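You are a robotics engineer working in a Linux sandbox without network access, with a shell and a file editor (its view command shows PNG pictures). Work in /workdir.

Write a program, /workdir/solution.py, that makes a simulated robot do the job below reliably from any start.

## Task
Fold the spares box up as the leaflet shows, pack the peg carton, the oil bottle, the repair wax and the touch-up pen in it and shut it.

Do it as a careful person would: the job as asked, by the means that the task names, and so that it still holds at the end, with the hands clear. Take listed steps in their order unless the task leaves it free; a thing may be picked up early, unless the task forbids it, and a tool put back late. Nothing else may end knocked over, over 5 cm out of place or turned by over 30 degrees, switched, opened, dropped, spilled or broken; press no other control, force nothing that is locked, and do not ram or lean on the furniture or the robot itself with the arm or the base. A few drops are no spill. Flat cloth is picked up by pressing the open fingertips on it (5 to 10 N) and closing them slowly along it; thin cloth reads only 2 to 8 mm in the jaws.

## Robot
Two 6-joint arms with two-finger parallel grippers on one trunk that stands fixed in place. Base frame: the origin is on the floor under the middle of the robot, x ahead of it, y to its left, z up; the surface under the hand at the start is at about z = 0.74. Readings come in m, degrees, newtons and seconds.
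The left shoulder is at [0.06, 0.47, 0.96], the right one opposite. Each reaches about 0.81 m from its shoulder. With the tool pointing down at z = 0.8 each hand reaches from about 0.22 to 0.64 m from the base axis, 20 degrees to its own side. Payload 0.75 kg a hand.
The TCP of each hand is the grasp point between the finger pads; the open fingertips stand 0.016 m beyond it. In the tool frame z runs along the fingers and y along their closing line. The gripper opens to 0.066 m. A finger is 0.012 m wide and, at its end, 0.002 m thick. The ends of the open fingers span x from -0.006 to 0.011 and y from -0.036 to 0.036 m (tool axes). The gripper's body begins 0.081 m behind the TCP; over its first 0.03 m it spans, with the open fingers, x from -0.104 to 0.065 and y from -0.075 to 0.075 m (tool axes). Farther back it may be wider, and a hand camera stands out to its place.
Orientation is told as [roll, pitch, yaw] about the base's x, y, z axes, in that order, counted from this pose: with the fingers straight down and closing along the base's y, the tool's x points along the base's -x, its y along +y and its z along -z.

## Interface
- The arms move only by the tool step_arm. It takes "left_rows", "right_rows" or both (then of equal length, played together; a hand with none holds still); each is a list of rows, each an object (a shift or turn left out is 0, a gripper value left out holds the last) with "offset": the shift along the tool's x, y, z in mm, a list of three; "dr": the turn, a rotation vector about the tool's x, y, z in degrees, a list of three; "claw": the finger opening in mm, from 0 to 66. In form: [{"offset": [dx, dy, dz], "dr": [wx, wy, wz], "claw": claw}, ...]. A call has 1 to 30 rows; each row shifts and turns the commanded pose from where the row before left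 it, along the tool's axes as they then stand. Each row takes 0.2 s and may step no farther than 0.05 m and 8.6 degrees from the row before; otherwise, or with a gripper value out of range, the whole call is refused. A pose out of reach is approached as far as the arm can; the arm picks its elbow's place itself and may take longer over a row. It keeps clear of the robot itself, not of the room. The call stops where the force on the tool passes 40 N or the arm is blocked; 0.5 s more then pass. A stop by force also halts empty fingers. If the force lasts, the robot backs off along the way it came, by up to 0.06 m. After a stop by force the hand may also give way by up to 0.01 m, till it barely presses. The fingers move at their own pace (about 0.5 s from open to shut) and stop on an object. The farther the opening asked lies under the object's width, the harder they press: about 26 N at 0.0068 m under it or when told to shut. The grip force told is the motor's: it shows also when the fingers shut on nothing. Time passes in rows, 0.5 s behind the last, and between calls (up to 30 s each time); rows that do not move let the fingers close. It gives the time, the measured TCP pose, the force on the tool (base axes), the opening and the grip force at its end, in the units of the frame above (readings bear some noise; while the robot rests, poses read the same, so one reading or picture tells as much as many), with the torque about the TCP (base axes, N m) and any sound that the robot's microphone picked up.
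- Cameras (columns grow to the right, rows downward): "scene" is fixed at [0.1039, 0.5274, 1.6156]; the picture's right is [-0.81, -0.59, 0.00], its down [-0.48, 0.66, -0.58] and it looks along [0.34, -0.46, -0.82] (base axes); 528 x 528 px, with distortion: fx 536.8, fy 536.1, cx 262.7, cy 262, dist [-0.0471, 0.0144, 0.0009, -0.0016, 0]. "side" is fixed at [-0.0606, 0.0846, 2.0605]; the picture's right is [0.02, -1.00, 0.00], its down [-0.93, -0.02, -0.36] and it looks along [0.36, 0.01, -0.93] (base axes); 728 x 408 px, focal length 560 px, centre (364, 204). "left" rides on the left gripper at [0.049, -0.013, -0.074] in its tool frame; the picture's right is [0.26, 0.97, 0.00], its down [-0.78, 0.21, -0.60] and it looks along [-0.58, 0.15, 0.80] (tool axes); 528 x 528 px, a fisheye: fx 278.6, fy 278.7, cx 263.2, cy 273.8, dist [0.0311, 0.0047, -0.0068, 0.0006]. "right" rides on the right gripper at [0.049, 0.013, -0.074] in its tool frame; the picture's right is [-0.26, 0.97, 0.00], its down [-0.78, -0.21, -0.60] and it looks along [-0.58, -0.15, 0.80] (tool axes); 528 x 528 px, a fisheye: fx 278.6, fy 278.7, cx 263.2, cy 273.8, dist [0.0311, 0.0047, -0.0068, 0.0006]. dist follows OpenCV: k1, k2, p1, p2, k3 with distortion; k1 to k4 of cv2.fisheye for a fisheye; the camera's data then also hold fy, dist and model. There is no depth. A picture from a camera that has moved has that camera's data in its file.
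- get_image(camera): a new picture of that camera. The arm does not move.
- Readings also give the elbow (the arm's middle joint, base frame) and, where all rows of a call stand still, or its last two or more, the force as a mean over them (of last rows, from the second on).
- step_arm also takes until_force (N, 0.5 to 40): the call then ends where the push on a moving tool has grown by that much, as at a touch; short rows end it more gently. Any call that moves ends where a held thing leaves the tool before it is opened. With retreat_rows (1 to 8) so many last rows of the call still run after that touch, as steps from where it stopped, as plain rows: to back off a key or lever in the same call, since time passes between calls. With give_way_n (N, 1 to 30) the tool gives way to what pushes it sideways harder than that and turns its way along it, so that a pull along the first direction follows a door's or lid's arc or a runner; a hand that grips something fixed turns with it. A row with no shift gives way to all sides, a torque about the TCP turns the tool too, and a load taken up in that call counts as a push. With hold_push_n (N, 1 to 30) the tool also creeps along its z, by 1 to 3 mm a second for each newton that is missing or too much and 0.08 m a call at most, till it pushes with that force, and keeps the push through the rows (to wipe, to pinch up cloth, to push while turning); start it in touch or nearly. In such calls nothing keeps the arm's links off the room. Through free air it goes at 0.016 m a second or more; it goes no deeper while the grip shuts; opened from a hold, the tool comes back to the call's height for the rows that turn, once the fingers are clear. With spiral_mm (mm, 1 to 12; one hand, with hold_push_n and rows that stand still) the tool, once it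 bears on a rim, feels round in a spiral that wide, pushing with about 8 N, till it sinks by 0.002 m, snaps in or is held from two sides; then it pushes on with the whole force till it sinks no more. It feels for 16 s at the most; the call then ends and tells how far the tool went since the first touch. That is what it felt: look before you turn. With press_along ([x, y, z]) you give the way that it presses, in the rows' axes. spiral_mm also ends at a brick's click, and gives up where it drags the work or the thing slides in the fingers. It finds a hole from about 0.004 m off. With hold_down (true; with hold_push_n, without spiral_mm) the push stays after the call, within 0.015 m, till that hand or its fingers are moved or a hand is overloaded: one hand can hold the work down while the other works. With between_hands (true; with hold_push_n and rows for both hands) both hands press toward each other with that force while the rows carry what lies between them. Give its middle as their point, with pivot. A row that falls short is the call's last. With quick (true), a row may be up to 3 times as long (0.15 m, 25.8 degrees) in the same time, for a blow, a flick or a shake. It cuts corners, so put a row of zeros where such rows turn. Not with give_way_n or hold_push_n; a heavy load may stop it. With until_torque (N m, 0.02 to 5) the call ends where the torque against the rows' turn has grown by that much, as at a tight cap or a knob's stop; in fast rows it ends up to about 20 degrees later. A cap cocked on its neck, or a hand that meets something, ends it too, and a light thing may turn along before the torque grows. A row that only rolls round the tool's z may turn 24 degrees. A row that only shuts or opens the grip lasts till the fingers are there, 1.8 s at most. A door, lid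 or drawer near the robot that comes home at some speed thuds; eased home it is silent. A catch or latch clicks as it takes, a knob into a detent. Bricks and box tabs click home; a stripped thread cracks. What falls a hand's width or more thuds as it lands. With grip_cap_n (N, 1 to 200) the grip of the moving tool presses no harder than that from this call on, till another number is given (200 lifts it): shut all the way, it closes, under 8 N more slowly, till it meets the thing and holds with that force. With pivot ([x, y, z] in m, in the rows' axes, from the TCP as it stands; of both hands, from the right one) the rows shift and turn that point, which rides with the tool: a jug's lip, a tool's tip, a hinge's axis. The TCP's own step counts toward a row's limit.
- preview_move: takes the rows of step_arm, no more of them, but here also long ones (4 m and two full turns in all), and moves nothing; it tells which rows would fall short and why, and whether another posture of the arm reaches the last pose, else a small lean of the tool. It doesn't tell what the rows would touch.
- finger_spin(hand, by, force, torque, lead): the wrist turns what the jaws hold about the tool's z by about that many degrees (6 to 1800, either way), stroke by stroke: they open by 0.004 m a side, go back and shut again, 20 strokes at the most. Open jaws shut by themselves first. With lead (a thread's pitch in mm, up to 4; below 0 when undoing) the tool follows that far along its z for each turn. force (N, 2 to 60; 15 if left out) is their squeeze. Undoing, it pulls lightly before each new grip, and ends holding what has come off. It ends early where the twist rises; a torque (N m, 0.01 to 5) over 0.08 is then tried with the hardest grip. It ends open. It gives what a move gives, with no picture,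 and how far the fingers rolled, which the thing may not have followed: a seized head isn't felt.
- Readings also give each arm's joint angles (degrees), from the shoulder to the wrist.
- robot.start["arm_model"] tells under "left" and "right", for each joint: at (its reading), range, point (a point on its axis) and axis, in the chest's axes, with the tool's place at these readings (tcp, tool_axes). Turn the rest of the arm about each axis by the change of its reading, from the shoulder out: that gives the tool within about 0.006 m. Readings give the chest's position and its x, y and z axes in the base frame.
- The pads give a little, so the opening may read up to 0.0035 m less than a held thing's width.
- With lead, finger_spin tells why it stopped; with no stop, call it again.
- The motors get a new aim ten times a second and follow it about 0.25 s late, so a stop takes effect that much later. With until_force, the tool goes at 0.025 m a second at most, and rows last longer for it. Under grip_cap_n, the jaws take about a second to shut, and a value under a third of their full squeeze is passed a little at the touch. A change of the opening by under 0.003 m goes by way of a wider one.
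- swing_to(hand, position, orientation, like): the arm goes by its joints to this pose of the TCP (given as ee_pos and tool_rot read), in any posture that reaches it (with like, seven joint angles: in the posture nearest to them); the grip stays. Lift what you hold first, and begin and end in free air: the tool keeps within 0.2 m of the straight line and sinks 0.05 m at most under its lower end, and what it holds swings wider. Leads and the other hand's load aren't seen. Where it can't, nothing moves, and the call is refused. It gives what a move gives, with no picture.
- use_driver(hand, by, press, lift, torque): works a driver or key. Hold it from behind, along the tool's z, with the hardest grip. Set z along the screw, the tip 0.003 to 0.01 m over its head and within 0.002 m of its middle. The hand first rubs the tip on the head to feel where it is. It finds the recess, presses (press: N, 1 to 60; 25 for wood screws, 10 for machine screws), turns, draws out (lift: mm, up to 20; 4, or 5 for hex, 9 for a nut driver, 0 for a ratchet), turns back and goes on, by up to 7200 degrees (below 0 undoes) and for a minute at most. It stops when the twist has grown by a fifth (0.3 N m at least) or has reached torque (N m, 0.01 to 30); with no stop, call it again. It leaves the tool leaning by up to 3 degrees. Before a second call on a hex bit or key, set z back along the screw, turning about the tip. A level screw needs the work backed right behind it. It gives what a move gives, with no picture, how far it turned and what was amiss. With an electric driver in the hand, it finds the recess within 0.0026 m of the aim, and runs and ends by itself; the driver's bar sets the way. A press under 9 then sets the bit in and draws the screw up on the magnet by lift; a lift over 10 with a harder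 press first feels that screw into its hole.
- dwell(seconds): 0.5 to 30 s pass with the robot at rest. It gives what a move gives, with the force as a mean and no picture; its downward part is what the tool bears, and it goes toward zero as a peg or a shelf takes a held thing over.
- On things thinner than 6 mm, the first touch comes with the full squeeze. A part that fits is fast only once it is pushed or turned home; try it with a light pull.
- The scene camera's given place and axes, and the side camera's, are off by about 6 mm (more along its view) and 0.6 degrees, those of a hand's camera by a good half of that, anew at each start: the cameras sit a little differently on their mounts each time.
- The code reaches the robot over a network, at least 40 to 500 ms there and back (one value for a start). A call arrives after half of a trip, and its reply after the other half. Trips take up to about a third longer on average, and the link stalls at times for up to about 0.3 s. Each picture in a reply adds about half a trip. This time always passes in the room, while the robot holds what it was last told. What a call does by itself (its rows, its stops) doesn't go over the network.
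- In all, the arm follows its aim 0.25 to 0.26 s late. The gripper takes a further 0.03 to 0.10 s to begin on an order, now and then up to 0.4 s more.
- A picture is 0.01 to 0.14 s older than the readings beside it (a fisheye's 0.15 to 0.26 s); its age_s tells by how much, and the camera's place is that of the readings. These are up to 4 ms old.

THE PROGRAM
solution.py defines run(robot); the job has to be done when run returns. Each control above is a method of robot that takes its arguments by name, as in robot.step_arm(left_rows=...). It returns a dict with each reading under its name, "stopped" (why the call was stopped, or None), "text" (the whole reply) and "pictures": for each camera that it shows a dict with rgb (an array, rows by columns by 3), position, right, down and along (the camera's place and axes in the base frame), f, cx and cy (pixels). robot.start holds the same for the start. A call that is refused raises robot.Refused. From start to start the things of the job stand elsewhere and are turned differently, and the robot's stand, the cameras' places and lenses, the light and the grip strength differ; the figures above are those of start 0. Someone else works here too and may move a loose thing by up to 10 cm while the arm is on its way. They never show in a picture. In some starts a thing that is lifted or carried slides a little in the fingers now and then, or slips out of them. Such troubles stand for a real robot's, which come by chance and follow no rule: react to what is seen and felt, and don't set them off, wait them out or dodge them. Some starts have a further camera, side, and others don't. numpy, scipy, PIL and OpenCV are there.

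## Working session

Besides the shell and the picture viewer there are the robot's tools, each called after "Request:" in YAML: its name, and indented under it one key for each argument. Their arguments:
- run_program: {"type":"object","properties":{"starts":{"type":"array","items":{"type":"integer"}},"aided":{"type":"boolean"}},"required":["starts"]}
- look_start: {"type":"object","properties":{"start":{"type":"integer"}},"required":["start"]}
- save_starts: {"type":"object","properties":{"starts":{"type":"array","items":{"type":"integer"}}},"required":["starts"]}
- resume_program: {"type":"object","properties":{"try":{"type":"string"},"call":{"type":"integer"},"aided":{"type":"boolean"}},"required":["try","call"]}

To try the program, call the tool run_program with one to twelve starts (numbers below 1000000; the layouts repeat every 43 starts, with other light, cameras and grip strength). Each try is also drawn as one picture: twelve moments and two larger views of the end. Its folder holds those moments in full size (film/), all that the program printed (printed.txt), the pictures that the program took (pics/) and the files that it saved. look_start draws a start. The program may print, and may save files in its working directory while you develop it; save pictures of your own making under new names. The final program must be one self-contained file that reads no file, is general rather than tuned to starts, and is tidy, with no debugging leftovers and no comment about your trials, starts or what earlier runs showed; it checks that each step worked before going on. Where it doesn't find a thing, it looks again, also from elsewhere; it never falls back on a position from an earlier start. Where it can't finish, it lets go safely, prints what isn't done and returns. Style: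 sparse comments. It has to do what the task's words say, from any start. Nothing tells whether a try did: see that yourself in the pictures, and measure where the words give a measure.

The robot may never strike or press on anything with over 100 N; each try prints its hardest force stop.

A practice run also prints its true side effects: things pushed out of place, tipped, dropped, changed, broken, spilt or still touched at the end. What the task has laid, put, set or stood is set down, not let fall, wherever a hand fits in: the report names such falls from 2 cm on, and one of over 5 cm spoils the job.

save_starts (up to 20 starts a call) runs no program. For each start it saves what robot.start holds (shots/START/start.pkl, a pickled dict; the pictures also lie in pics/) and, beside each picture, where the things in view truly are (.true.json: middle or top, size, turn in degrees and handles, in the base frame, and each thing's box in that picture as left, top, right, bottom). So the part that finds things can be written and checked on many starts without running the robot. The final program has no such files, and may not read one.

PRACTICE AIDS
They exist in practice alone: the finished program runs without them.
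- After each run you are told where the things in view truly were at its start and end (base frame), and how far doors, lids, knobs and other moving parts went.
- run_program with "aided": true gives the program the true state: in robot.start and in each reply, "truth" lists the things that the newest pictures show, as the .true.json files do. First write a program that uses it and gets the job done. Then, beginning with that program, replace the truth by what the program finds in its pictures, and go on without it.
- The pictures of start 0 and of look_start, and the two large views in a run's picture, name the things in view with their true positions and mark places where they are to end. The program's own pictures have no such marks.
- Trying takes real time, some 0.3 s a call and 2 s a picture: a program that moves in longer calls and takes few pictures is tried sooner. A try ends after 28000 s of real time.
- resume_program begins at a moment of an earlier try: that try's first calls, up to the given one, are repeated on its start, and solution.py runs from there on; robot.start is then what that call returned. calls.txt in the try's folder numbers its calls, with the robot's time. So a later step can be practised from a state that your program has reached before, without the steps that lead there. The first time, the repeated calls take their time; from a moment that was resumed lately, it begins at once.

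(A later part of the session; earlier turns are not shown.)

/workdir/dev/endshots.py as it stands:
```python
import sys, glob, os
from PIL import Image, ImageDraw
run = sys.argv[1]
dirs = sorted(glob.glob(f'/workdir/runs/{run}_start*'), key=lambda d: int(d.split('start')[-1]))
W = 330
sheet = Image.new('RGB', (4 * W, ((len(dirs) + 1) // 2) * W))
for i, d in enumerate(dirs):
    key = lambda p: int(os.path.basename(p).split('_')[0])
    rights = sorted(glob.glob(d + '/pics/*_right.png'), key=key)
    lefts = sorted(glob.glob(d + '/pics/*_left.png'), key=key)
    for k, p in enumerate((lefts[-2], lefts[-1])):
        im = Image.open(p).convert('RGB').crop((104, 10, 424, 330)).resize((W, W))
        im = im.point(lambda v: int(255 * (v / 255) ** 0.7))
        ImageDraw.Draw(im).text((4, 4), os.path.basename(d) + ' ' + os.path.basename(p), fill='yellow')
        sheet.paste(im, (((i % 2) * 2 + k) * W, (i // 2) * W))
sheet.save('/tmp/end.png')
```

```bash
cd /workdir && wc -l solution.py && python3 dev/lint.py; ls
```

```text
1827 solution.py
once ['run']
attrs never read set()
correct {'self'}
touch {'self'}
grasp {'self'}
1828 lines; >120: 0 max 120
3 blanks []
no gap [194]
dev
pics
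runs
shots
solution.py
src
start0
v
```

Request:
run_program:
  starts: [36,37,38,39,40,41,42,71]

```text
start 36: the program ran to its end; ended at 1373 s after 695 calls; force stops 0; side effects: none; picture: runs/067_start36/film.png
truly, at the start (base frame, m): spares box middle [0.374, -0.134, 0.741], turned 151.0 degrees; peg carton middle [0.264, 0.098, 0.753], turned -64.0 degrees; spares box inside top [0.373, -0.136, 0.743], turned 151.0 degrees; oil bottle middle [0.455, 0.151, 0.753], turned 8.0 degrees; repair wax middle [0.26, 0.194, 0.751], turned 30.0 degrees; touch-up pen middle [0.541, 0.235, 0.748], turned -112.0 degrees; screw-in leg middle [0.35, 0.275, 0.789], turned -90.0 degrees; screw-in leg middle [0.26, 0.275, 0.789], turned -90.0 degrees; screw-in leg middle [0.35, 0.362, 0.789], turned -90.0 degrees; orange locking pin middle [0.44, 0.315, 0.759], turned -90.0 degrees; screw-in leg middle [0.26, 0.362, 0.789], turned -90.0 degrees; orange locking pin middle [0.49, 0.315, 0.759], turned -90.0 degrees; orange locking pin middle [0.44, 0.365, 0.759], turned -90.0 degrees; spares box right side middle [0.273, -0.078, 0.741], turned to 0.0 degrees (shut 90.0, open 0.0); orange locking pin middle [0.49, 0.365, 0.759], turned -90.0 degrees; spares box right front ear middle [0.323, 0.012, 0.741], turned to -0.0 degrees (shut 90.0, open 0.0)
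truly, at the end (base frame, m): spares box middle [0.386, -0.079, 0.741], turned -164.0 degrees; peg carton middle [0.39, -0.058, 0.756], turned 107.0 degrees; spares box inside top [0.387, -0.081, 0.743], turned -164.0 degrees; oil bottle middle [0.339, -0.093, 0.756], turned -68.0 degrees; repair wax middle [0.404, -0.125, 0.754], turned -159.0 degrees; touch-up pen middle [0.44, -0.064, 0.751], turned -73.0 degrees; spares box wall top middle [0.366, -0.009, 0.79], turned to 84.4 degrees (shut 90.0, open 0.0); spares box front wall middle [0.365, -0.006, 0.766], turned to 89.4 degrees (shut 90.0, open 0.0); spares box back wall middle [0.408, -0.154, 0.766], turned to 87.8 degrees (shut 90.0, open 0.0); spares box inner wall middle [0.367, -0.013, 0.767], turned to 94.7 degrees (shut 90.0, open 0.0); spares box lid flap middle [0.368, -0.017, 0.764], turned to 85.3 degrees (shut 90.0, open 0.0); spares box right back ear middle [0.345, -0.167, 0.766], turned to 91.8 degrees (shut 90.0, open 0.0); spares box left back ear middle [0.468, -0.131, 0.765], turned to 91.3 degrees (shut 90.0, open 0.0); spares box lid middle [0.388, -0.086, 0.787], turned to 94.5 degrees (shut 90.0, open 0.0); screw-in leg middle [0.35, 0.275, 0.789], turned -90.0 degrees; spares box right lid wing middle [0.305, -0.108, 0.768], turned to 93.2 degrees (shut 90.0, open 0.0)
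truly, parts that move: spares box right side turns from 90 (shut) to 0 (open) degrees: 0 at the start, 0 to 144.7 on the way, 89.8 at the end; spares box right front ear turns from 90 (shut) to 0 (open) degrees: -0 at the start, -24 to 156 on the way, 89.6 at the end; spares box back wall turns from 90 (shut) to 0 (open) degrees: -0 at the start, -1.3 to 91.4 on the way, 87.8 at the end; spares box lid turns from 90 (shut) to 0 (open) degrees: 0 at the start, -4.1 to 95 on the way, 94.5 at the end; spares box left back ear turns from 90 (shut) to 0 (open) degrees: 0 at the start, -19.2 to 171.9 on the way, 91.3 at the end; spares box left lid wing turns from 90 (shut) to 0 (open) degrees: 0 at the start, 0 to 159 on the way, 92.2 at the end; spares box right back ear turns from 90 (shut) to 0 (open) degrees: 0 at the start, -23.9 to 172 on the way, 91.8 at the end; spares box front wall turns from 90 (shut) to 0 (open) degrees: -0 at the start, -0.1 to 90.5 on the way, 89.4 at the end
fold_ear: the hands have no room side by side
The box is folded, packed and shut.

start 37: the program ran to its end; ended at 1307 s after 685 calls; force stops 0; side effects: none; picture: runs/067_start37/film.png
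truly, at the start (base frame, m): spares box middle [0.459, -0.085, 0.741], turned 177.0 degrees; peg carton middle [0.342, 0.13, 0.753], turned -110.0 degrees; spares box inside top [0.459, -0.087, 0.743], turned 177.0 degrees; oil bottle middle [0.457, 0.206, 0.753], turned -93.0 degrees; repair wax middle [0.296, 0.224, 0.751], turned -90.0 degrees; touch-up pen middle [0.533, 0.194, 0.748], turned 49.0 degrees; screw-in leg middle [0.31, 0.325, 0.789], turned -90.0 degrees; screw-in leg middle [0.4, 0.325, 0.789], turned -90.0 degrees; spares box right side middle [0.344, -0.079, 0.741], turned to 0.0 degrees (shut 90.0, open 0.0); spares box right front ear middle [0.349, 0.023, 0.741], turned to -0.0 degrees (shut 90.0, open 0.0); spares box right back ear middle [0.339, -0.179, 0.741], turned to 0.0 degrees (shut 90.0, open 0.0); screw-in leg middle [0.31, 0.412, 0.789], turned -90.0 degrees; screw-in leg middle [0.4, 0.412, 0.789], turned -90.0 degrees; spares box front wall middle [0.465, 0.016, 0.741], turned to -0.0 degrees (shut 90.0, open 0.0); orange locking pin middle [0.49, 0.365, 0.759], turned -90.0 degrees; spares box back wall middle [0.454, -0.186, 0.741], turned to -0.0 degrees (shut 90.0, open 0.0)
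truly, at the end (base frame, m): spares box middle [0.387, -0.069, 0.741], turned -163.0 degrees; peg carton middle [0.389, -0.049, 0.756], turned -72.0 degrees; spares box inside top [0.388, -0.071, 0.743], turned -163.0 degrees; oil bottle middle [0.342, -0.083, 0.756], turned -72.0 degrees; repair wax middle [0.408, -0.114, 0.754], turned 79.0 degrees; touch-up pen middle [0.438, -0.054, 0.751], turned 106.0 degrees; spares box wall top middle [0.365, 0.001, 0.79], turned to 84.2 degrees (shut 90.0, open 0.0); spares box lid flap middle [0.368, -0.007, 0.771], turned to 88.1 degrees (shut 90.0, open 0.0); spares box front wall middle [0.364, 0.004, 0.766], turned to 89.4 degrees (shut 90.0, open 0.0); spares box back wall middle [0.411, -0.143, 0.766], turned to 87.9 degrees (shut 90.0, open 0.0); spares box inner wall middle [0.367, -0.003, 0.767], turned to 94.9 degrees (shut 90.0, open 0.0); spares box right back ear middle [0.347, -0.156, 0.766], turned to 94.5 degrees (shut 90.0, open 0.0); spares box left back ear middle [0.47, -0.118, 0.766], turned to 94.5 degrees (shut 90.0, open 0.0); spares box lid middle [0.389, -0.076, 0.79], turned to 91.6 degrees (shut 90.0, open 0.0); spares box right lid wing middle [0.307, -0.098, 0.772], turned to 94.8 degrees (shut 90.0, open 0.0); spares box left lid wing middle [0.47, -0.047, 0.772], turned to 94.8 degrees (shut 90.0, open 0.0)
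truly, parts that move: spares box right side turns from 90 (shut) to 0 (open) degrees: 0 at the start, 0 to 141.6 on the way, 89.7 at the end; spares box right front ear turns from 90 (shut) to 0 (open) degrees: -0 at the start, -14.8 to 151.9 on the way, 89.6 at the end; spares box right back ear turns from 90 (shut) to 0 (open) degrees: 0 at the start, -14.7 to 172 on the way, 94.5 at the end; spares box front wall turns from 90 (shut) to 0 (open) degrees: -0 at the start, -0.1 to 90.5 on the way, 89.4 at the end; spares box back wall turns from 90 (shut) to 0 (open) degrees: -0 at the start, -1.2 to 90.9 on the way, 87.9 at the end; spares box right lid wing turns from 90 (shut) to 0 (open) degrees: 0 at the start, 0 to 165.1 on the way, 94.8 at the end; spares box lid turns from 90 (shut) to 0 (open) degrees: 0 at the start, -3.9 to 93.7 on the way, 91.6 at the end; spares box lid flap turns from 90 (shut) to 0 (open) degrees: 0 at the start, -8.4 to 138.9 on the way, 88.1 at the end
The box is folded, packed and shut.

start 38: the program ran to its end; ended at 1472 s after 709 calls; force stops 0; side effects: none; picture: runs/067_start38/film.png
truly, at the start (base frame, m): spares box middle [0.426, -0.147, 0.741], turned -180.0 degrees; peg carton middle [0.435, 0.135, 0.753], turned 137.0 degrees; spares box inside top [0.426, -0.149, 0.743], turned -180.0 degrees; oil bottle middle [0.491, 0.231, 0.753], turned 87.0 degrees; repair wax middle [0.321, 0.096, 0.751], turned -70.0 degrees; touch-up pen middle [0.555, 0.115, 0.748], turned -86.0 degrees; screw-in leg middle [0.4, 0.275, 0.789], turned -90.0 degrees; screw-in leg middle [0.31, 0.275, 0.789], turned -90.0 degrees; screw-in leg middle [0.4, 0.362, 0.789], turned -90.0 degrees; spares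 box right side middle [0.31, -0.148, 0.741], turned to 0.0 degrees (shut 90.0, open 0.0); screw-in leg middle [0.31, 0.362, 0.789], turned -90.0 degrees; spares box right front ear middle [0.31, -0.046, 0.741], turned to -0.0 degrees (shut 90.0, open 0.0); orange locking pin middle [0.49, 0.315, 0.759], turned -90.0 degrees; spares box front wall middle [0.425, -0.047, 0.741], turned to -0.0 degrees (shut 90.0, open 0.0); spares box right back ear middle [0.311, -0.248, 0.741], turned to 0.0 degrees (shut 90.0, open 0.0); spares box wall top middle [0.425, -0.019, 0.741], turned to -0.0 degrees (shut 90.0, open 0.0)
truly, at the end (base frame, m): spares box middle [0.359, -0.031, 0.741], turned -161.0 degrees; peg carton middle [0.362, -0.012, 0.756], turned 109.0 degrees; spares box inside top [0.359, -0.033, 0.743], turned -161.0 degrees; oil bottle middle [0.312, -0.046, 0.756], turned -70.0 degrees; repair wax middle [0.376, -0.072, 0.754], turned -49.0 degrees; touch-up pen middle [0.412, -0.017, 0.751], turned -71.0 degrees; spares box wall top middle [0.335, 0.038, 0.79], turned to 85.4 degrees (shut 90.0, open 0.0); spares box front wall middle [0.334, 0.042, 0.766], turned to 89.4 degrees (shut 90.0, open 0.0); spares box lid flap middle [0.337, 0.031, 0.769], turned to 87.5 degrees (shut 90.0, open 0.0); spares box back wall middle [0.384, -0.104, 0.766], turned to 88.1 degrees (shut 90.0, open 0.0); spares box inner wall middle [0.336, 0.035, 0.766], turned to 93.7 degrees (shut 90.0, open 0.0); screw-in leg middle [0.31, 0.275, 0.789], turned -90.0 degrees; spares box right back ear middle [0.321, -0.119, 0.766], turned to 95.5 degrees (shut 90.0, open 0.0); spares box left back ear middle [0.443, -0.076, 0.766], turned to 95.5 degrees (shut 90.0, open 0.0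); spares box lid middle [0.361, -0.037, 0.789], turned to 92.3 degrees (shut 90.0, open 0.0); screw-in leg middle [0.4, 0.275, 0.789], turned -90.0 degrees
truly, parts that move: spares box right side turns from 90 (shut) to 0 (open) degrees: 0 at the start, 0 to 142.4 on the way, 89.8 at the end; spares box right front ear turns from 90 (shut) to 0 (open) degrees: -0 at the start, -17.8 to 153.3 on the way, 89.6 at the end; spares box front wall turns from 90 (shut) to 0 (open) degrees: -0 at the start, -0.1 to 90.5 on the way, 89.4 at the end; spares box right back ear turns from 90 (shut) to 0 (open) degrees: 0 at the start, -17.8 to 172 on the way, 95.5 at the end; spares box wall top turns from 90 (shut) to 0 (open) degrees: -0 at the start, -0 to 97.6 on the way, 85.4 at the end; spares box back wall turns from 90 (shut) to 0 (open) degrees: -0 at the start, -1.4 to 90.8 on the way, 88.1 at the end; spares box right lid wing turns from 90 (shut) to 0 (open) degrees: 0 at the start, 0 to 160.6 on the way, 94 at the end; spares box lid turns from 90 (shut) to 0 (open) degrees: 0 at the start, -4.6 to 93.3 on the way, 92.3 at the end
pack: the left hand has no way to carry the repair wax
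The box is folded, packed and shut.

start 39: the program ran to its end; ended at 1456 s after 743 calls; force stops 0; side effects: none; picture: runs/067_start39/film.png
truly, at the start (base frame, m): spares box middle [0.45, -0.103, 0.741], turned 153.0 degrees; peg carton middle [0.384, 0.216, 0.753], turned -41.0 degrees; spares box inside top [0.45, -0.104, 0.743], turned 153.0 degrees; oil bottle middle [0.582, 0.228, 0.753], turned 58.0 degrees; repair wax middle [0.492, 0.215, 0.751], turned 14.0 degrees; touch-up pen middle [0.533, 0.125, 0.748], turned -176.0 degrees; screw-in leg middle [0.4, 0.325, 0.789], turned -90.0 degrees; screw-in leg middle [0.31, 0.325, 0.789], turned -90.0 degrees; screw-in leg middle [0.4, 0.412, 0.789], turned -90.0 degrees; screw-in leg middle [0.31, 0.412, 0.789], turned -90.0 degrees; spares box right side middle [0.347, -0.05, 0.741], turned to 0.0 degrees (shut 90.0, open 0.0); spares box right back ear middle [0.302, -0.14, 0.741], turned to 0.0 degrees (shut 90.0, open 0.0); orange locking pin middle [0.49, 0.365, 0.759], turned -90.0 degrees; spares box back wall middle [0.405, -0.192, 0.741], turned to -0.0 degrees (shut 90.0, open 0.0); spares box right front ear middle [0.394, 0.041, 0.741], turned to -0.0 degrees (shut 90.0, open 0.0); spares box right lid wing middle [0.266, -0.233, 0.741], turned to 0.0 degrees (shut 90.0, open 0.0)
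truly, at the end (base frame, m): spares box middle [0.358, -0.003, 0.741], turned -163.0 degrees; peg carton middle [0.362, 0.018, 0.756], turned 107.0 degrees; spares box inside top [0.358, -0.004, 0.743], turned -163.0 degrees; oil bottle middle [0.315, -0.019, 0.756], turned -72.0 degrees; repair wax middle [0.376, -0.046, 0.754], turned 179.0 degrees; touch-up pen middle [0.411, 0.014, 0.751], turned -72.0 degrees; spares box wall top middle [0.336, 0.068, 0.79], turned to 84.1 degrees (shut 90.0, open 0.0); spares box front wall middle [0.335, 0.071, 0.766], turned to 89.4 degrees (shut 90.0, open 0.0); spares box back wall middle [0.381, -0.077, 0.766], turned to 87.7 degrees (shut 90.0, open 0.0); spares box inner wall middle [0.338, 0.064, 0.767], turned to 94.9 degrees (shut 90.0, open 0.0); spares box lid flap middle [0.339, 0.06, 0.764], turned to 85.0 degrees (shut 90.0, open 0.0); spares box right back ear middle [0.318, -0.091, 0.766], turned to 91.1 degrees (shut 90.0, open 0.0); spares box left back ear middle [0.441, -0.053, 0.766], turned to 91.2 degrees (shut 90.0, open 0.0); spares box lid middle [0.36, -0.009, 0.786], turned to 94.7 degrees (shut 90.0, open 0.0); screw-in leg middle [0.31, 0.325, 0.789], turned -90.0 degrees; screw-in leg middle [0.4, 0.325, 0.789], turned -90.0 degrees
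truly, parts that move: spares box right side turns from 90 (shut) to 0 (open) degrees: 0 at the start, 0 to 143.4 on the way, 89.7 at the end; spares box right back ear turns from 90 (shut) to 0 (open) degrees: 0 at the start, -20.5 to 172 on the way, 91.1 at the end; spares box back wall turns from 90 (shut) to 0 (open) degrees: -0 at the start, -1.2 to 91.2 on the way, 87.7 at the end; spares box right front ear turns from 90 (shut) to 0 (open) degrees: -0 at the start, -20.5 to 154.2 on the way, 89.6 at the end; spares box right lid wing turns from 90 (shut) to 0 (open) degrees: 0 at the start, 0 to 166.2 on the way, 97.7 at the end; spares box lid turns from 90 (shut) to 0 (open) degrees: 0 at the start, -5.1 to 94.7 on the way, 94.7 at the end; spares box lid flap turns from 90 (shut) to 0 (open) degrees: 0 at the start, -14.4 to 137.2 on the way, 85 at the end; spares box left lid wing turns from 90 (shut) to 0 (open) degrees: 0 at the start, 0 to 162.6 on the way, 93.8 at the end
The box is folded, packed and shut.

start 40: the program ran to its end; ended at 1518 s after 734 calls; force stops 1, the hardest at 40 N; side effects: none; picture: runs/067_start40/film.png
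truly, at the start (base frame, m): spares box middle [0.325, -0.129, 0.741], turned 154.0 degrees; peg carton middle [0.319, 0.155, 0.753], turned -113.0 degrees; spares box inside top [0.324, -0.13, 0.743], turned 154.0 degrees; oil bottle middle [0.441, 0.141, 0.753], turned -97.0 degrees; repair wax middle [0.462, 0.233, 0.751], turned -96.0 degrees; touch-up pen middle [0.551, 0.141, 0.748], turned -54.0 degrees; screw-in leg middle [0.35, 0.275, 0.789], turned -90.0 degrees; screw-in leg middle [0.26, 0.275, 0.789], turned -90.0 degrees; screw-in leg middle [0.35, 0.362, 0.789], turned -90.0 degrees; orange locking pin middle [0.44, 0.315, 0.759], turned -90.0 degrees; screw-in leg middle [0.26, 0.362, 0.789], turned -90.0 degrees; orange locking pin middle [0.49, 0.315, 0.759], turned -90.0 degrees; orange locking pin middle [0.44, 0.365, 0.759], turned -90.0 degrees; spares box back wall middle [0.281, -0.219, 0.741], turned to -0.0 degrees (shut 90.0, open 0.0); spares box front wall middle [0.368, -0.038, 0.741], turned to -0.0 degrees (shut 90.0, open 0.0); spares box left side middle [0.429, -0.179, 0.741], turned to 0.0 degrees (shut 90.0, open 0.0)
truly, at the end (base frame, m): spares box middle [0.39, -0.073, 0.741], turned -165.0 degrees; peg carton middle [0.395, -0.052, 0.756], turned -75.0 degrees; spares box inside top [0.39, -0.075, 0.743], turned -165.0 degrees; oil bottle middle [0.344, -0.085, 0.756], turned -73.0 degrees; repair wax middle [0.408, -0.119, 0.754], turned 34.0 degrees; touch-up pen middle [0.442, -0.061, 0.751], turned -76.0 degrees; spares box wall top middle [0.371, -0.002, 0.79], turned to 82.8 degrees (shut 90.0, open 0.0); spares box back wall middle [0.41, -0.148, 0.766], turned to 87.6 degrees (shut 90.0, open 0.0); spares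 box front wall middle [0.37, 0.001, 0.766], turned to 89.4 degrees (shut 90.0, open 0.0); spares box inner wall middle [0.372, -0.006, 0.767], turned to 96.3 degrees (shut 90.0, open 0.0); spares box lid flap middle [0.373, -0.01, 0.768], turned to 86.6 degrees (shut 90.0, open 0.0); spares box right back ear middle [0.346, -0.16, 0.766], turned to 91.0 degrees (shut 90.0, open 0.0); spares box left back ear middle [0.471, -0.127, 0.765], turned to 90.6 degrees (shut 90.0, open 0.0); spares box lid middle [0.392, -0.08, 0.789], turned to 93.1 degrees (shut 90.0, open 0.0); screw-in leg middle [0.35, 0.275, 0.789], turned -90.0 degrees; spares box right lid wing middle [0.308, -0.1, 0.77], turned to 93.2 degrees (shut 90.0, open 0.0)
truly, parts that move: spares box back wall turns from 90 (shut) to 0 (open) degrees: -0 at the start, -1.3 to 90.8 on the way, 87.6 at the end; spares box front wall turns from 90 (shut) to 0 (open) degrees: -0 at the start, -0.1 to 90.5 on the way, 89.4 at the end; spares box left side turns from 90 (shut) to 0 (open) degrees: 0 at the start, 0 to 140.3 on the way, 90.8 at the end; spares box left back ear turns from 90 (shut) to 0 (open) degrees: 0 at the start, -12 to 167.2 on the way, 90.6 at the end; spares box left lid wing turns from 90 (shut) to 0 (open) degrees: 0 at the start, 0 to 156.6 on the way, 88 at the end; spares box lid turns from 90 (shut) to 0 (open) degrees: -0 at the start, -7.7 to 95 on the way, 93.1 at the end; spares box wall top turns from 90 (shut) to 0 (open) degrees: -0 at the start, -0.2 to 96.2 on the way, 82.8 at the end; spares box inner wall turns from 90 (shut) to 0 (open) degrees: -0 at the start, -0 to 107.2 on the way, 96.3 at the end
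bring: stopped in row 5 (right hand): the force on the tool passed its limit at 40 N (the readings are from after the stop); the commanded pose is now the measured one
The box is folded, packed and shut.

start 41: the program ran to its end; ended at 1418 s after 757 calls; force stops 1, the hardest at 40 N; side effects: none; picture: runs/067_start41/film.png
truly, at the start (base frame, m): spares box middle [0.393, -0.065, 0.741], turned 153.0 degrees; peg carton middle [0.359, 0.239, 0.753], turned -107.0 degrees; spares box inside top [0.392, -0.067, 0.743], turned 153.0 degrees; oil bottle middle [0.427, 0.19, 0.753], turned 88.0 degrees; repair wax middle [0.24, 0.238, 0.751], turned -88.0 degrees; touch-up pen middle [0.548, 0.233, 0.748], turned 155.0 degrees; screw-in leg middle [0.35, 0.325, 0.789], turned -90.0 degrees; screw-in leg middle [0.35, 0.412, 0.789], turned -90.0 degrees; orange locking pin middle [0.44, 0.365, 0.759], turned -90.0 degrees; screw-in leg middle [0.26, 0.325, 0.789], turned -90.0 degrees; orange locking pin middle [0.44, 0.415, 0.759], turned -90.0 degrees; screw-in leg middle [0.26, 0.412, 0.789], turned -90.0 degrees; orange locking pin middle [0.49, 0.365, 0.759], turned -90.0 degrees; spares box right side middle [0.29, -0.013, 0.741], turned to 0.0 degrees (shut 90.0, open 0.0); orange locking pin middle [0.49, 0.415, 0.759], turned -90.0 degrees; spares box front wall middle [0.438, 0.024, 0.741], turned to -0.0 degrees (shut 90.0, open 0.0)
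truly, at the end (base frame, m): spares box middle [0.391, -0.075, 0.741], turned -164.0 degrees; peg carton middle [0.391, -0.055, 0.756], turned 106.0 degrees; spares box inside top [0.391, -0.076, 0.743], turned -164.0 degrees; oil bottle middle [0.34, -0.085, 0.756], turned -69.0 degrees; repair wax middle [0.408, -0.119, 0.754], turned 63.0 degrees; touch-up pen middle [0.439, -0.047, 0.751], turned 107.0 degrees; spares box wall top middle [0.37, -0.004, 0.79], turned to 84.4 degrees (shut 90.0, open 0.0); spares box front wall middle [0.369, -0.001, 0.766], turned to 89.4 degrees (shut 90.0, open 0.0); spares box inner wall middle [0.371, -0.008, 0.767], turned to 94.7 degrees (shut 90.0, open 0.0); spares box back wall middle [0.413, -0.149, 0.766], turned to 88.1 degrees (shut 90.0, open 0.0); spares box lid flap middle [0.372, -0.012, 0.765], turned to 86.1 degrees (shut 90.0, open 0.0); spares box right back ear middle [0.349, -0.161, 0.766], turned to 94.6 degrees (shut 90.0, open 0.0); spares box lid middle [0.393, -0.081, 0.787], turned to 93.7 degrees (shut 90.0, open 0.0); spares box right lid wing middle [0.309, -0.103, 0.769], turned to 92.1 degrees (shut 90.0, open 0.0); spares box leaflet middle [0.667, -0.202, 0.873], turned -90.0 degrees; spares box right side middle [0.303, -0.101, 0.766], turned to 89.8 degrees (shut 90.0, open 0.0)
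truly, parts that move: spares box right side turns from 90 (shut) to 0 (open) degrees: 0 at the start, 0 to 142.5 on the way, 89.8 at the end; spares box front wall turns from 90 (shut) to 0 (open) degrees: -0 at the start, -0.1 to 90.5 on the way, 89.4 at the end; spares box lid turns from 90 (shut) to 0 (open) degrees: 0 at the start, -7.9 to 93.7 on the way, 93.7 at the end; spares box left lid wing turns from 90 (shut) to 0 (open) degrees: 0 at the start, 0 to 163.1 on the way, 95.1 at the end; spares box back wall turns from 90 (shut) to 0 (open) degrees: -0 at the start, -1.3 to 90.8 on the way, 88.1 at the end; spares box left back ear turns from 90 (shut) to 0 (open) degrees: 0 at the start, -12.5 to 169.3 on the way, 94.7 at the end; spares box left side turns from 90 (shut) to 0 (open) degrees: 0 at the start, 0 to 140.6 on the way, 89.8 at the end; spares box right back ear turns from 90 (shut) to 0 (open) degrees: 0 at the start, -18.2 to 172 on the way, 94.6 at the end
fold_ear: the hands have no room side by side
ease_front: stopped in row 19 (right hand): the held thing left the tool; the commanded pose is now the measured one
roll_front: stopped in row 29 (left hand): the force on the tool passed its limit at 40 N (the readings are from after the stop); the commanded pose is now the measured one
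The box is folded, packed and shut.

start 42: the program ran to its end; ended at 1351 s after 732 calls; force stops 0; side effects: none; picture: runs/067_start42/film.png
truly, at the start (base frame, m): spares box middle [0.36, -0.25, 0.741], turned -175.0 degrees; peg carton middle [0.328, 0.09, 0.753], turned -90.0 degrees; spares box inside top [0.361, -0.252, 0.743], turned -175.0 degrees; oil bottle middle [0.533, 0.088, 0.753], turned 76.0 degrees; repair wax middle [0.243, 0.023, 0.751], turned -48.0 degrees; touch-up pen middle [0.514, -0.002, 0.748], turned 24.0 degrees; screw-in leg middle [0.35, 0.175, 0.789], turned -90.0 degrees; spares box back wall middle [0.37, -0.351, 0.741], turned to -0.0 degrees (shut 90.0, open 0.0); spares box left back ear middle [0.485, -0.34, 0.741], turned to 0.0 degrees (shut 90.0, open 0.0); spares box left side middle [0.476, -0.24, 0.741], turned to 0.0 degrees (shut 90.0, open 0.0); screw-in leg middle [0.26, 0.175, 0.789], turned -90.0 degrees; spares box lid middle [0.378, -0.446, 0.741], turned to 0.0 degrees (shut 90.0, open 0.0); spares box left lid wing middle [0.484, -0.439, 0.741], turned to 0.0 degrees (shut 90.0, open 0.0); spares box front wall middle [0.351, -0.15, 0.741], turned to -0.0 degrees (shut 90.0, open 0.0); spares box left front ear middle [0.466, -0.138, 0.741], turned to -0.0 degrees (shut 90.0, open 0.0); spares box right back ear middle [0.255, -0.361, 0.741], turned to 0.0 degrees (shut 90.0, open 0.0)
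truly, at the end (base frame, m): spares box middle [0.393, -0.081, 0.741], turned -163.0 degrees; peg carton middle [0.395, -0.057, 0.756], turned 107.0 degrees; spares box inside top [0.393, -0.083, 0.743], turned -163.0 degrees; oil bottle middle [0.345, -0.094, 0.756], turned 109.0 degrees; repair wax middle [0.41, -0.124, 0.754], turned 19.0 degrees; touch-up pen middle [0.447, -0.067, 0.751], turned 103.0 degrees; screw-in leg middle [0.35, 0.175, 0.789], turned -90.0 degrees; spares box wall top middle [0.372, -0.011, 0.79], turned to 85.8 degrees (shut 90.0, open 0.0); screw-in leg middle [0.26, 0.175, 0.789], turned -90.0 degrees; spares box back wall middle [0.415, -0.156, 0.766], turned to 87.8 degrees (shut 90.0, open 0.0); spares box front wall middle [0.371, -0.008, 0.766], turned to 89.4 degrees (shut 90.0, open 0.0); spares box inner wall middle [0.373, -0.015, 0.766], turned to 93.4 degrees (shut 90.0, open 0.0); spares box lid flap middle [0.374, -0.019, 0.766], turned to 85.9 degrees (shut 90.0, open 0.0); spares box right back ear middle [0.352, -0.169, 0.766], turned to 92.1 degrees (shut 90.0, open 0.0); spares box left back ear middle [0.475, -0.132, 0.765], turned to 92.5 degrees (shut 90.0, open 0.0); spares box lid middle [0.395, -0.088, 0.787], turned to 93.8 degrees (shut 90.0, open 0.0)
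truly, parts that move: spares box back wall turns from 90 (shut) to 0 (open) degrees: -0 at the start, -1.2 to 91.3 on the way, 87.8 at the end; spares box left back ear turns from 90 (shut) to 0 (open) degrees: 0 at the start, -14.7 to 172 on the way, 92.5 at the end; spares box left side turns from 90 (shut) to 0 (open) degrees: 0 at the start, 0 to 141.6 on the way, 90.4 at the end; spares box lid turns from 90 (shut) to 0 (open) degrees: 0 at the start, -2.6 to 94.6 on the way, 93.8 at the end; spares box left lid wing turns from 90 (shut) to 0 (open) degrees: 0 at the start, 0 to 165.9 on the way, 95.2 at the end; spares box front wall turns from 90 (shut) to 0 (open) degrees: -0 at the start, -0.1 to 90.5 on the way, 89.4 at the end; spares box left front ear turns from 90 (shut) to 0 (open) degrees: -0 at the start, -14.7 to 136.9 on the way, 89.6 at the end; spares box right back ear turns from 90 (shut) to 0 (open) degrees: 0 at the start, -22.4 to 172 on the way, 92.1 at the end
raise_front: the hands have no room side by side
crease_rim: the hands have no room side by side
The box is folded, packed and shut.

start 71: the program ran to its end; ended at 1457 s after 797 calls; force stops 0; side effects: none; picture: runs/067_start71/film.png
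truly, at the start (base frame, m): spares box middle [0.406, -0.244, 0.741], turned -175.0 degrees; peg carton middle [0.446, 0.053, 0.753], turned 151.0 degrees; spares box inside top [0.406, -0.246, 0.743], turned -175.0 degrees; oil bottle middle [0.565, 0.027, 0.753], turned -27.0 degrees; repair wax middle [0.295, 0.04, 0.751], turned -80.0 degrees; touch-up pen middle [0.325, 0.108, 0.748], turned 3.0 degrees; screw-in leg middle [0.31, 0.175, 0.789], turned -90.0 degrees; screw-in leg middle [0.4, 0.175, 0.789], turned -90.0 degrees; spares box back wall middle [0.414, -0.345, 0.741], turned to -0.0 degrees (shut 90.0, open 0.0); spares box left back ear middle [0.529, -0.335, 0.741], turned to 0.0 degrees (shut 90.0, open 0.0); spares box lid middle [0.421, -0.44, 0.741], turned to 0.0 degrees (shut 90.0, open 0.0); spares box left lid wing middle [0.527, -0.435, 0.741], turned to 0.0 degrees (shut 90.0, open 0.0); screw-in leg middle [0.31, 0.262, 0.789], turned -90.0 degrees; spares box left side middle [0.521, -0.235, 0.741], turned to 0.0 degrees (shut 90.0, open 0.0); screw-in leg middle [0.4, 0.262, 0.789], turned -90.0 degrees; spares box inner wall middle [0.394, -0.09, 0.741], turned to 0.0 degrees (shut 90.0, open 0.0)
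truly, at the end (base frame, m): spares box middle [0.36, -0.03, 0.741], turned -163.0 degrees; peg carton middle [0.362, -0.009, 0.756], turned -72.0 degrees; spares box inside top [0.36, -0.032, 0.743], turned -163.0 degrees; oil bottle middle [0.311, -0.043, 0.756], turned -74.0 degrees; repair wax middle [0.377, -0.071, 0.754], turned -103.0 degrees; touch-up pen middle [0.409, -0.014, 0.751], turned -72.0 degrees; screw-in leg middle [0.31, 0.175, 0.789], turned -90.0 degrees; spares box wall top middle [0.337, 0.04, 0.79], turned to 85.6 degrees (shut 90.0, open 0.0); screw-in leg middle [0.4, 0.175, 0.789], turned -90.0 degrees; screw-in leg middle [0.31, 0.262, 0.789], turned -90.0 degrees; spares box front wall middle [0.336, 0.043, 0.766], turned to 89.4 degrees (shut 90.0, open 0.0); spares box back wall middle [0.383, -0.104, 0.766], turned to 88.1 degrees (shut 90.0, open 0.0); spares box inner wall middle [0.339, 0.036, 0.766], turned to 93.5 degrees (shut 90.0, open 0.0); spares box lid flap middle [0.34, 0.032, 0.768], turned to 87.1 degrees (shut 90.0, open 0.0); spares box right back ear middle [0.319, -0.117, 0.766], turned to 95.4 degrees (shut 90.0, open 0.0); spares box left back ear middle [0.442, -0.078, 0.765], turned to 96.3 degrees (shut 90.0, open 0.0)
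truly, parts that move: spares box back wall turns from 90 (shut) to 0 (open) degrees: -0 at the start, -1.3 to 91.5 on the way, 88.1 at the end; spares box left back ear turns from 90 (shut) to 0 (open) degrees: 0 at the start, -17.2 to 171.2 on the way, 96.3 at the end; spares box lid turns from 90 (shut) to 0 (open) degrees: 0 at the start, -4.1 to 93.6 on the way, 92.7 at the end; spares box left lid wing turns from 90 (shut) to 0 (open) degrees: 0 at the start, 0 to 164.2 on the way, 94.1 at the end; spares box left side turns from 90 (shut) to 0 (open) degrees: 0 at the start, 0 to 142.3 on the way, 90.8 at the end; spares box inner wall turns from 90 (shut) to 0 (open) degrees: 0 at the start, 0 to 107.7 on the way, 93.5 at the end; spares box right side turns from 90 (shut) to 0 (open) degrees: 0 at the start, 0 to 143.8 on the way, 89.9 at the end; spares box right front ear turns from 90 (shut) to 0 (open) degrees: -0 at the start, -21.6 to 154.5 on the way, 89.6 at the end
raise_front: the hands have no room side by side
pack: the left hand has no way to carry the touch-up pen
The box is folded, packed and shut.
```

```bash
cd /workdir && export OMP_NUM_THREADS=1 OPENBLAS_NUM_THREADS=1 && cp solution.py dev/final_067.py && rm -rf /tmp/src_067 && cp -r src /tmp/src_067 && python3 dev/endshots.py 067; ls -la /tmp/end.png
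```

```text
-rw-r--r-- 1 agent agent 2061515 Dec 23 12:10 /tmp/end.png
```

View /tmp/end.png

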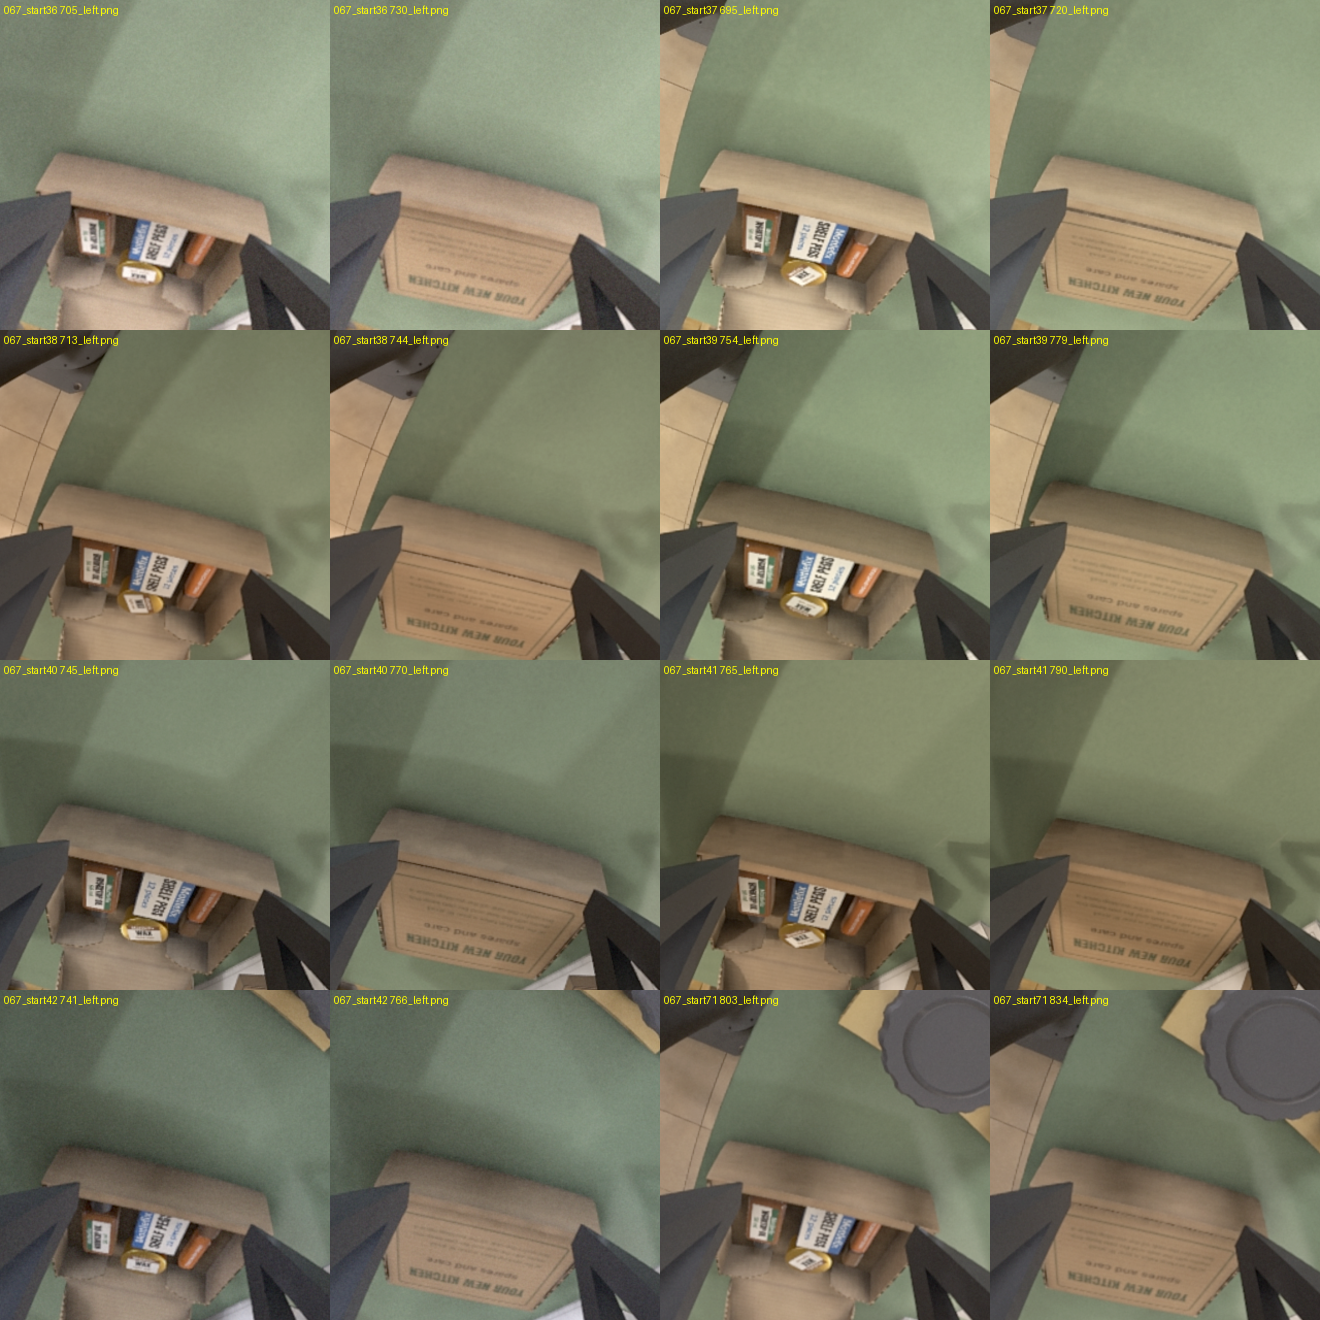

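```bash
cd /workdir
grep -n "force\|stopped" runs/067_start40/calls.txt | head; grep -n "stopped" runs/067_start41/calls.txt | head; head -c 1500 runs/067_start40/calls.txt; ls runs/067_start40
```

```text
1 0.2 s preview_move
2 2.6 s step_arm
3 2.8 s get_image
4 3.2 s preview_move
5 6.0 s step_arm
6 6.4 s get_image
7 6.8 s preview_move
8 9.5 s step_arm
9 9.8 s get_image
10 10.2 s preview_move
11 13.6 s step_arm
12 13.9 s get_image
13 14.3 s preview_move
14 17.4 s step_arm
15 17.7 s get_image
16 18.1 s preview_move
17 21.9 s step_arm
18 22.1 s get_image
19 22.6 s preview_move
20 26.1 s step_arm
21 26.4 s get_image
22 26.8 s preview_move
23 30.9 s step_arm
24 31.1 s get_image
25 31.5 s preview_move
26 34.9 s step_arm
27 35.2 s get_image
28 35.6 s get_image
29 36.0 s get_image
30 36.4 s preview_move
31 38.4 s step_arm
32 38.6 s get_image
33 39.0 s preview_move
34 41.4 s step_arm
35 41.7 s get_image
36 42.1 s preview_move
37 44.7 s step_arm
38 45.0 s get_image
39 45.4 s preview_move
40 47.9 s step_arm
41 48.2 s get_image
42 48.6 s preview_move
43 51.8 s step_arm
44 52.1 s get_image
45 52.5 s preview_move
46 56.0 s step_arm
47 56.2 s get_image
48 56.6 s preview_move
49 59.4 s step_arm
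50 59.6 s get_image
51 60.0 s preview_move
52 63.8 s step_arm
53 64.1 s get_image
54 64.5 s preview_move
55 67.3 s step_arm
56 67.5 s get_image
57 68.0 s preview_move
58 72.8 s step_arm
59 73.0 s get_image
60 73.4 s get_image
61 73.8 s get_image
62 104.2 s preview_move
63 107.3 s step_arm
64 109.7 s step_arm
65 110.0 s preview_move
66 112.6 s step_arm
67 115.0 s step_arm
68 116.4 s step_arm
69 118.0 s step_arm
70 120.6 s step_arm
71 123.2 s step_arm
72 123.5 s preview_move
73 126.2 s step_arm
74 126.5calls.txt
film
film.png
pics
printed.txt
solution.py
```

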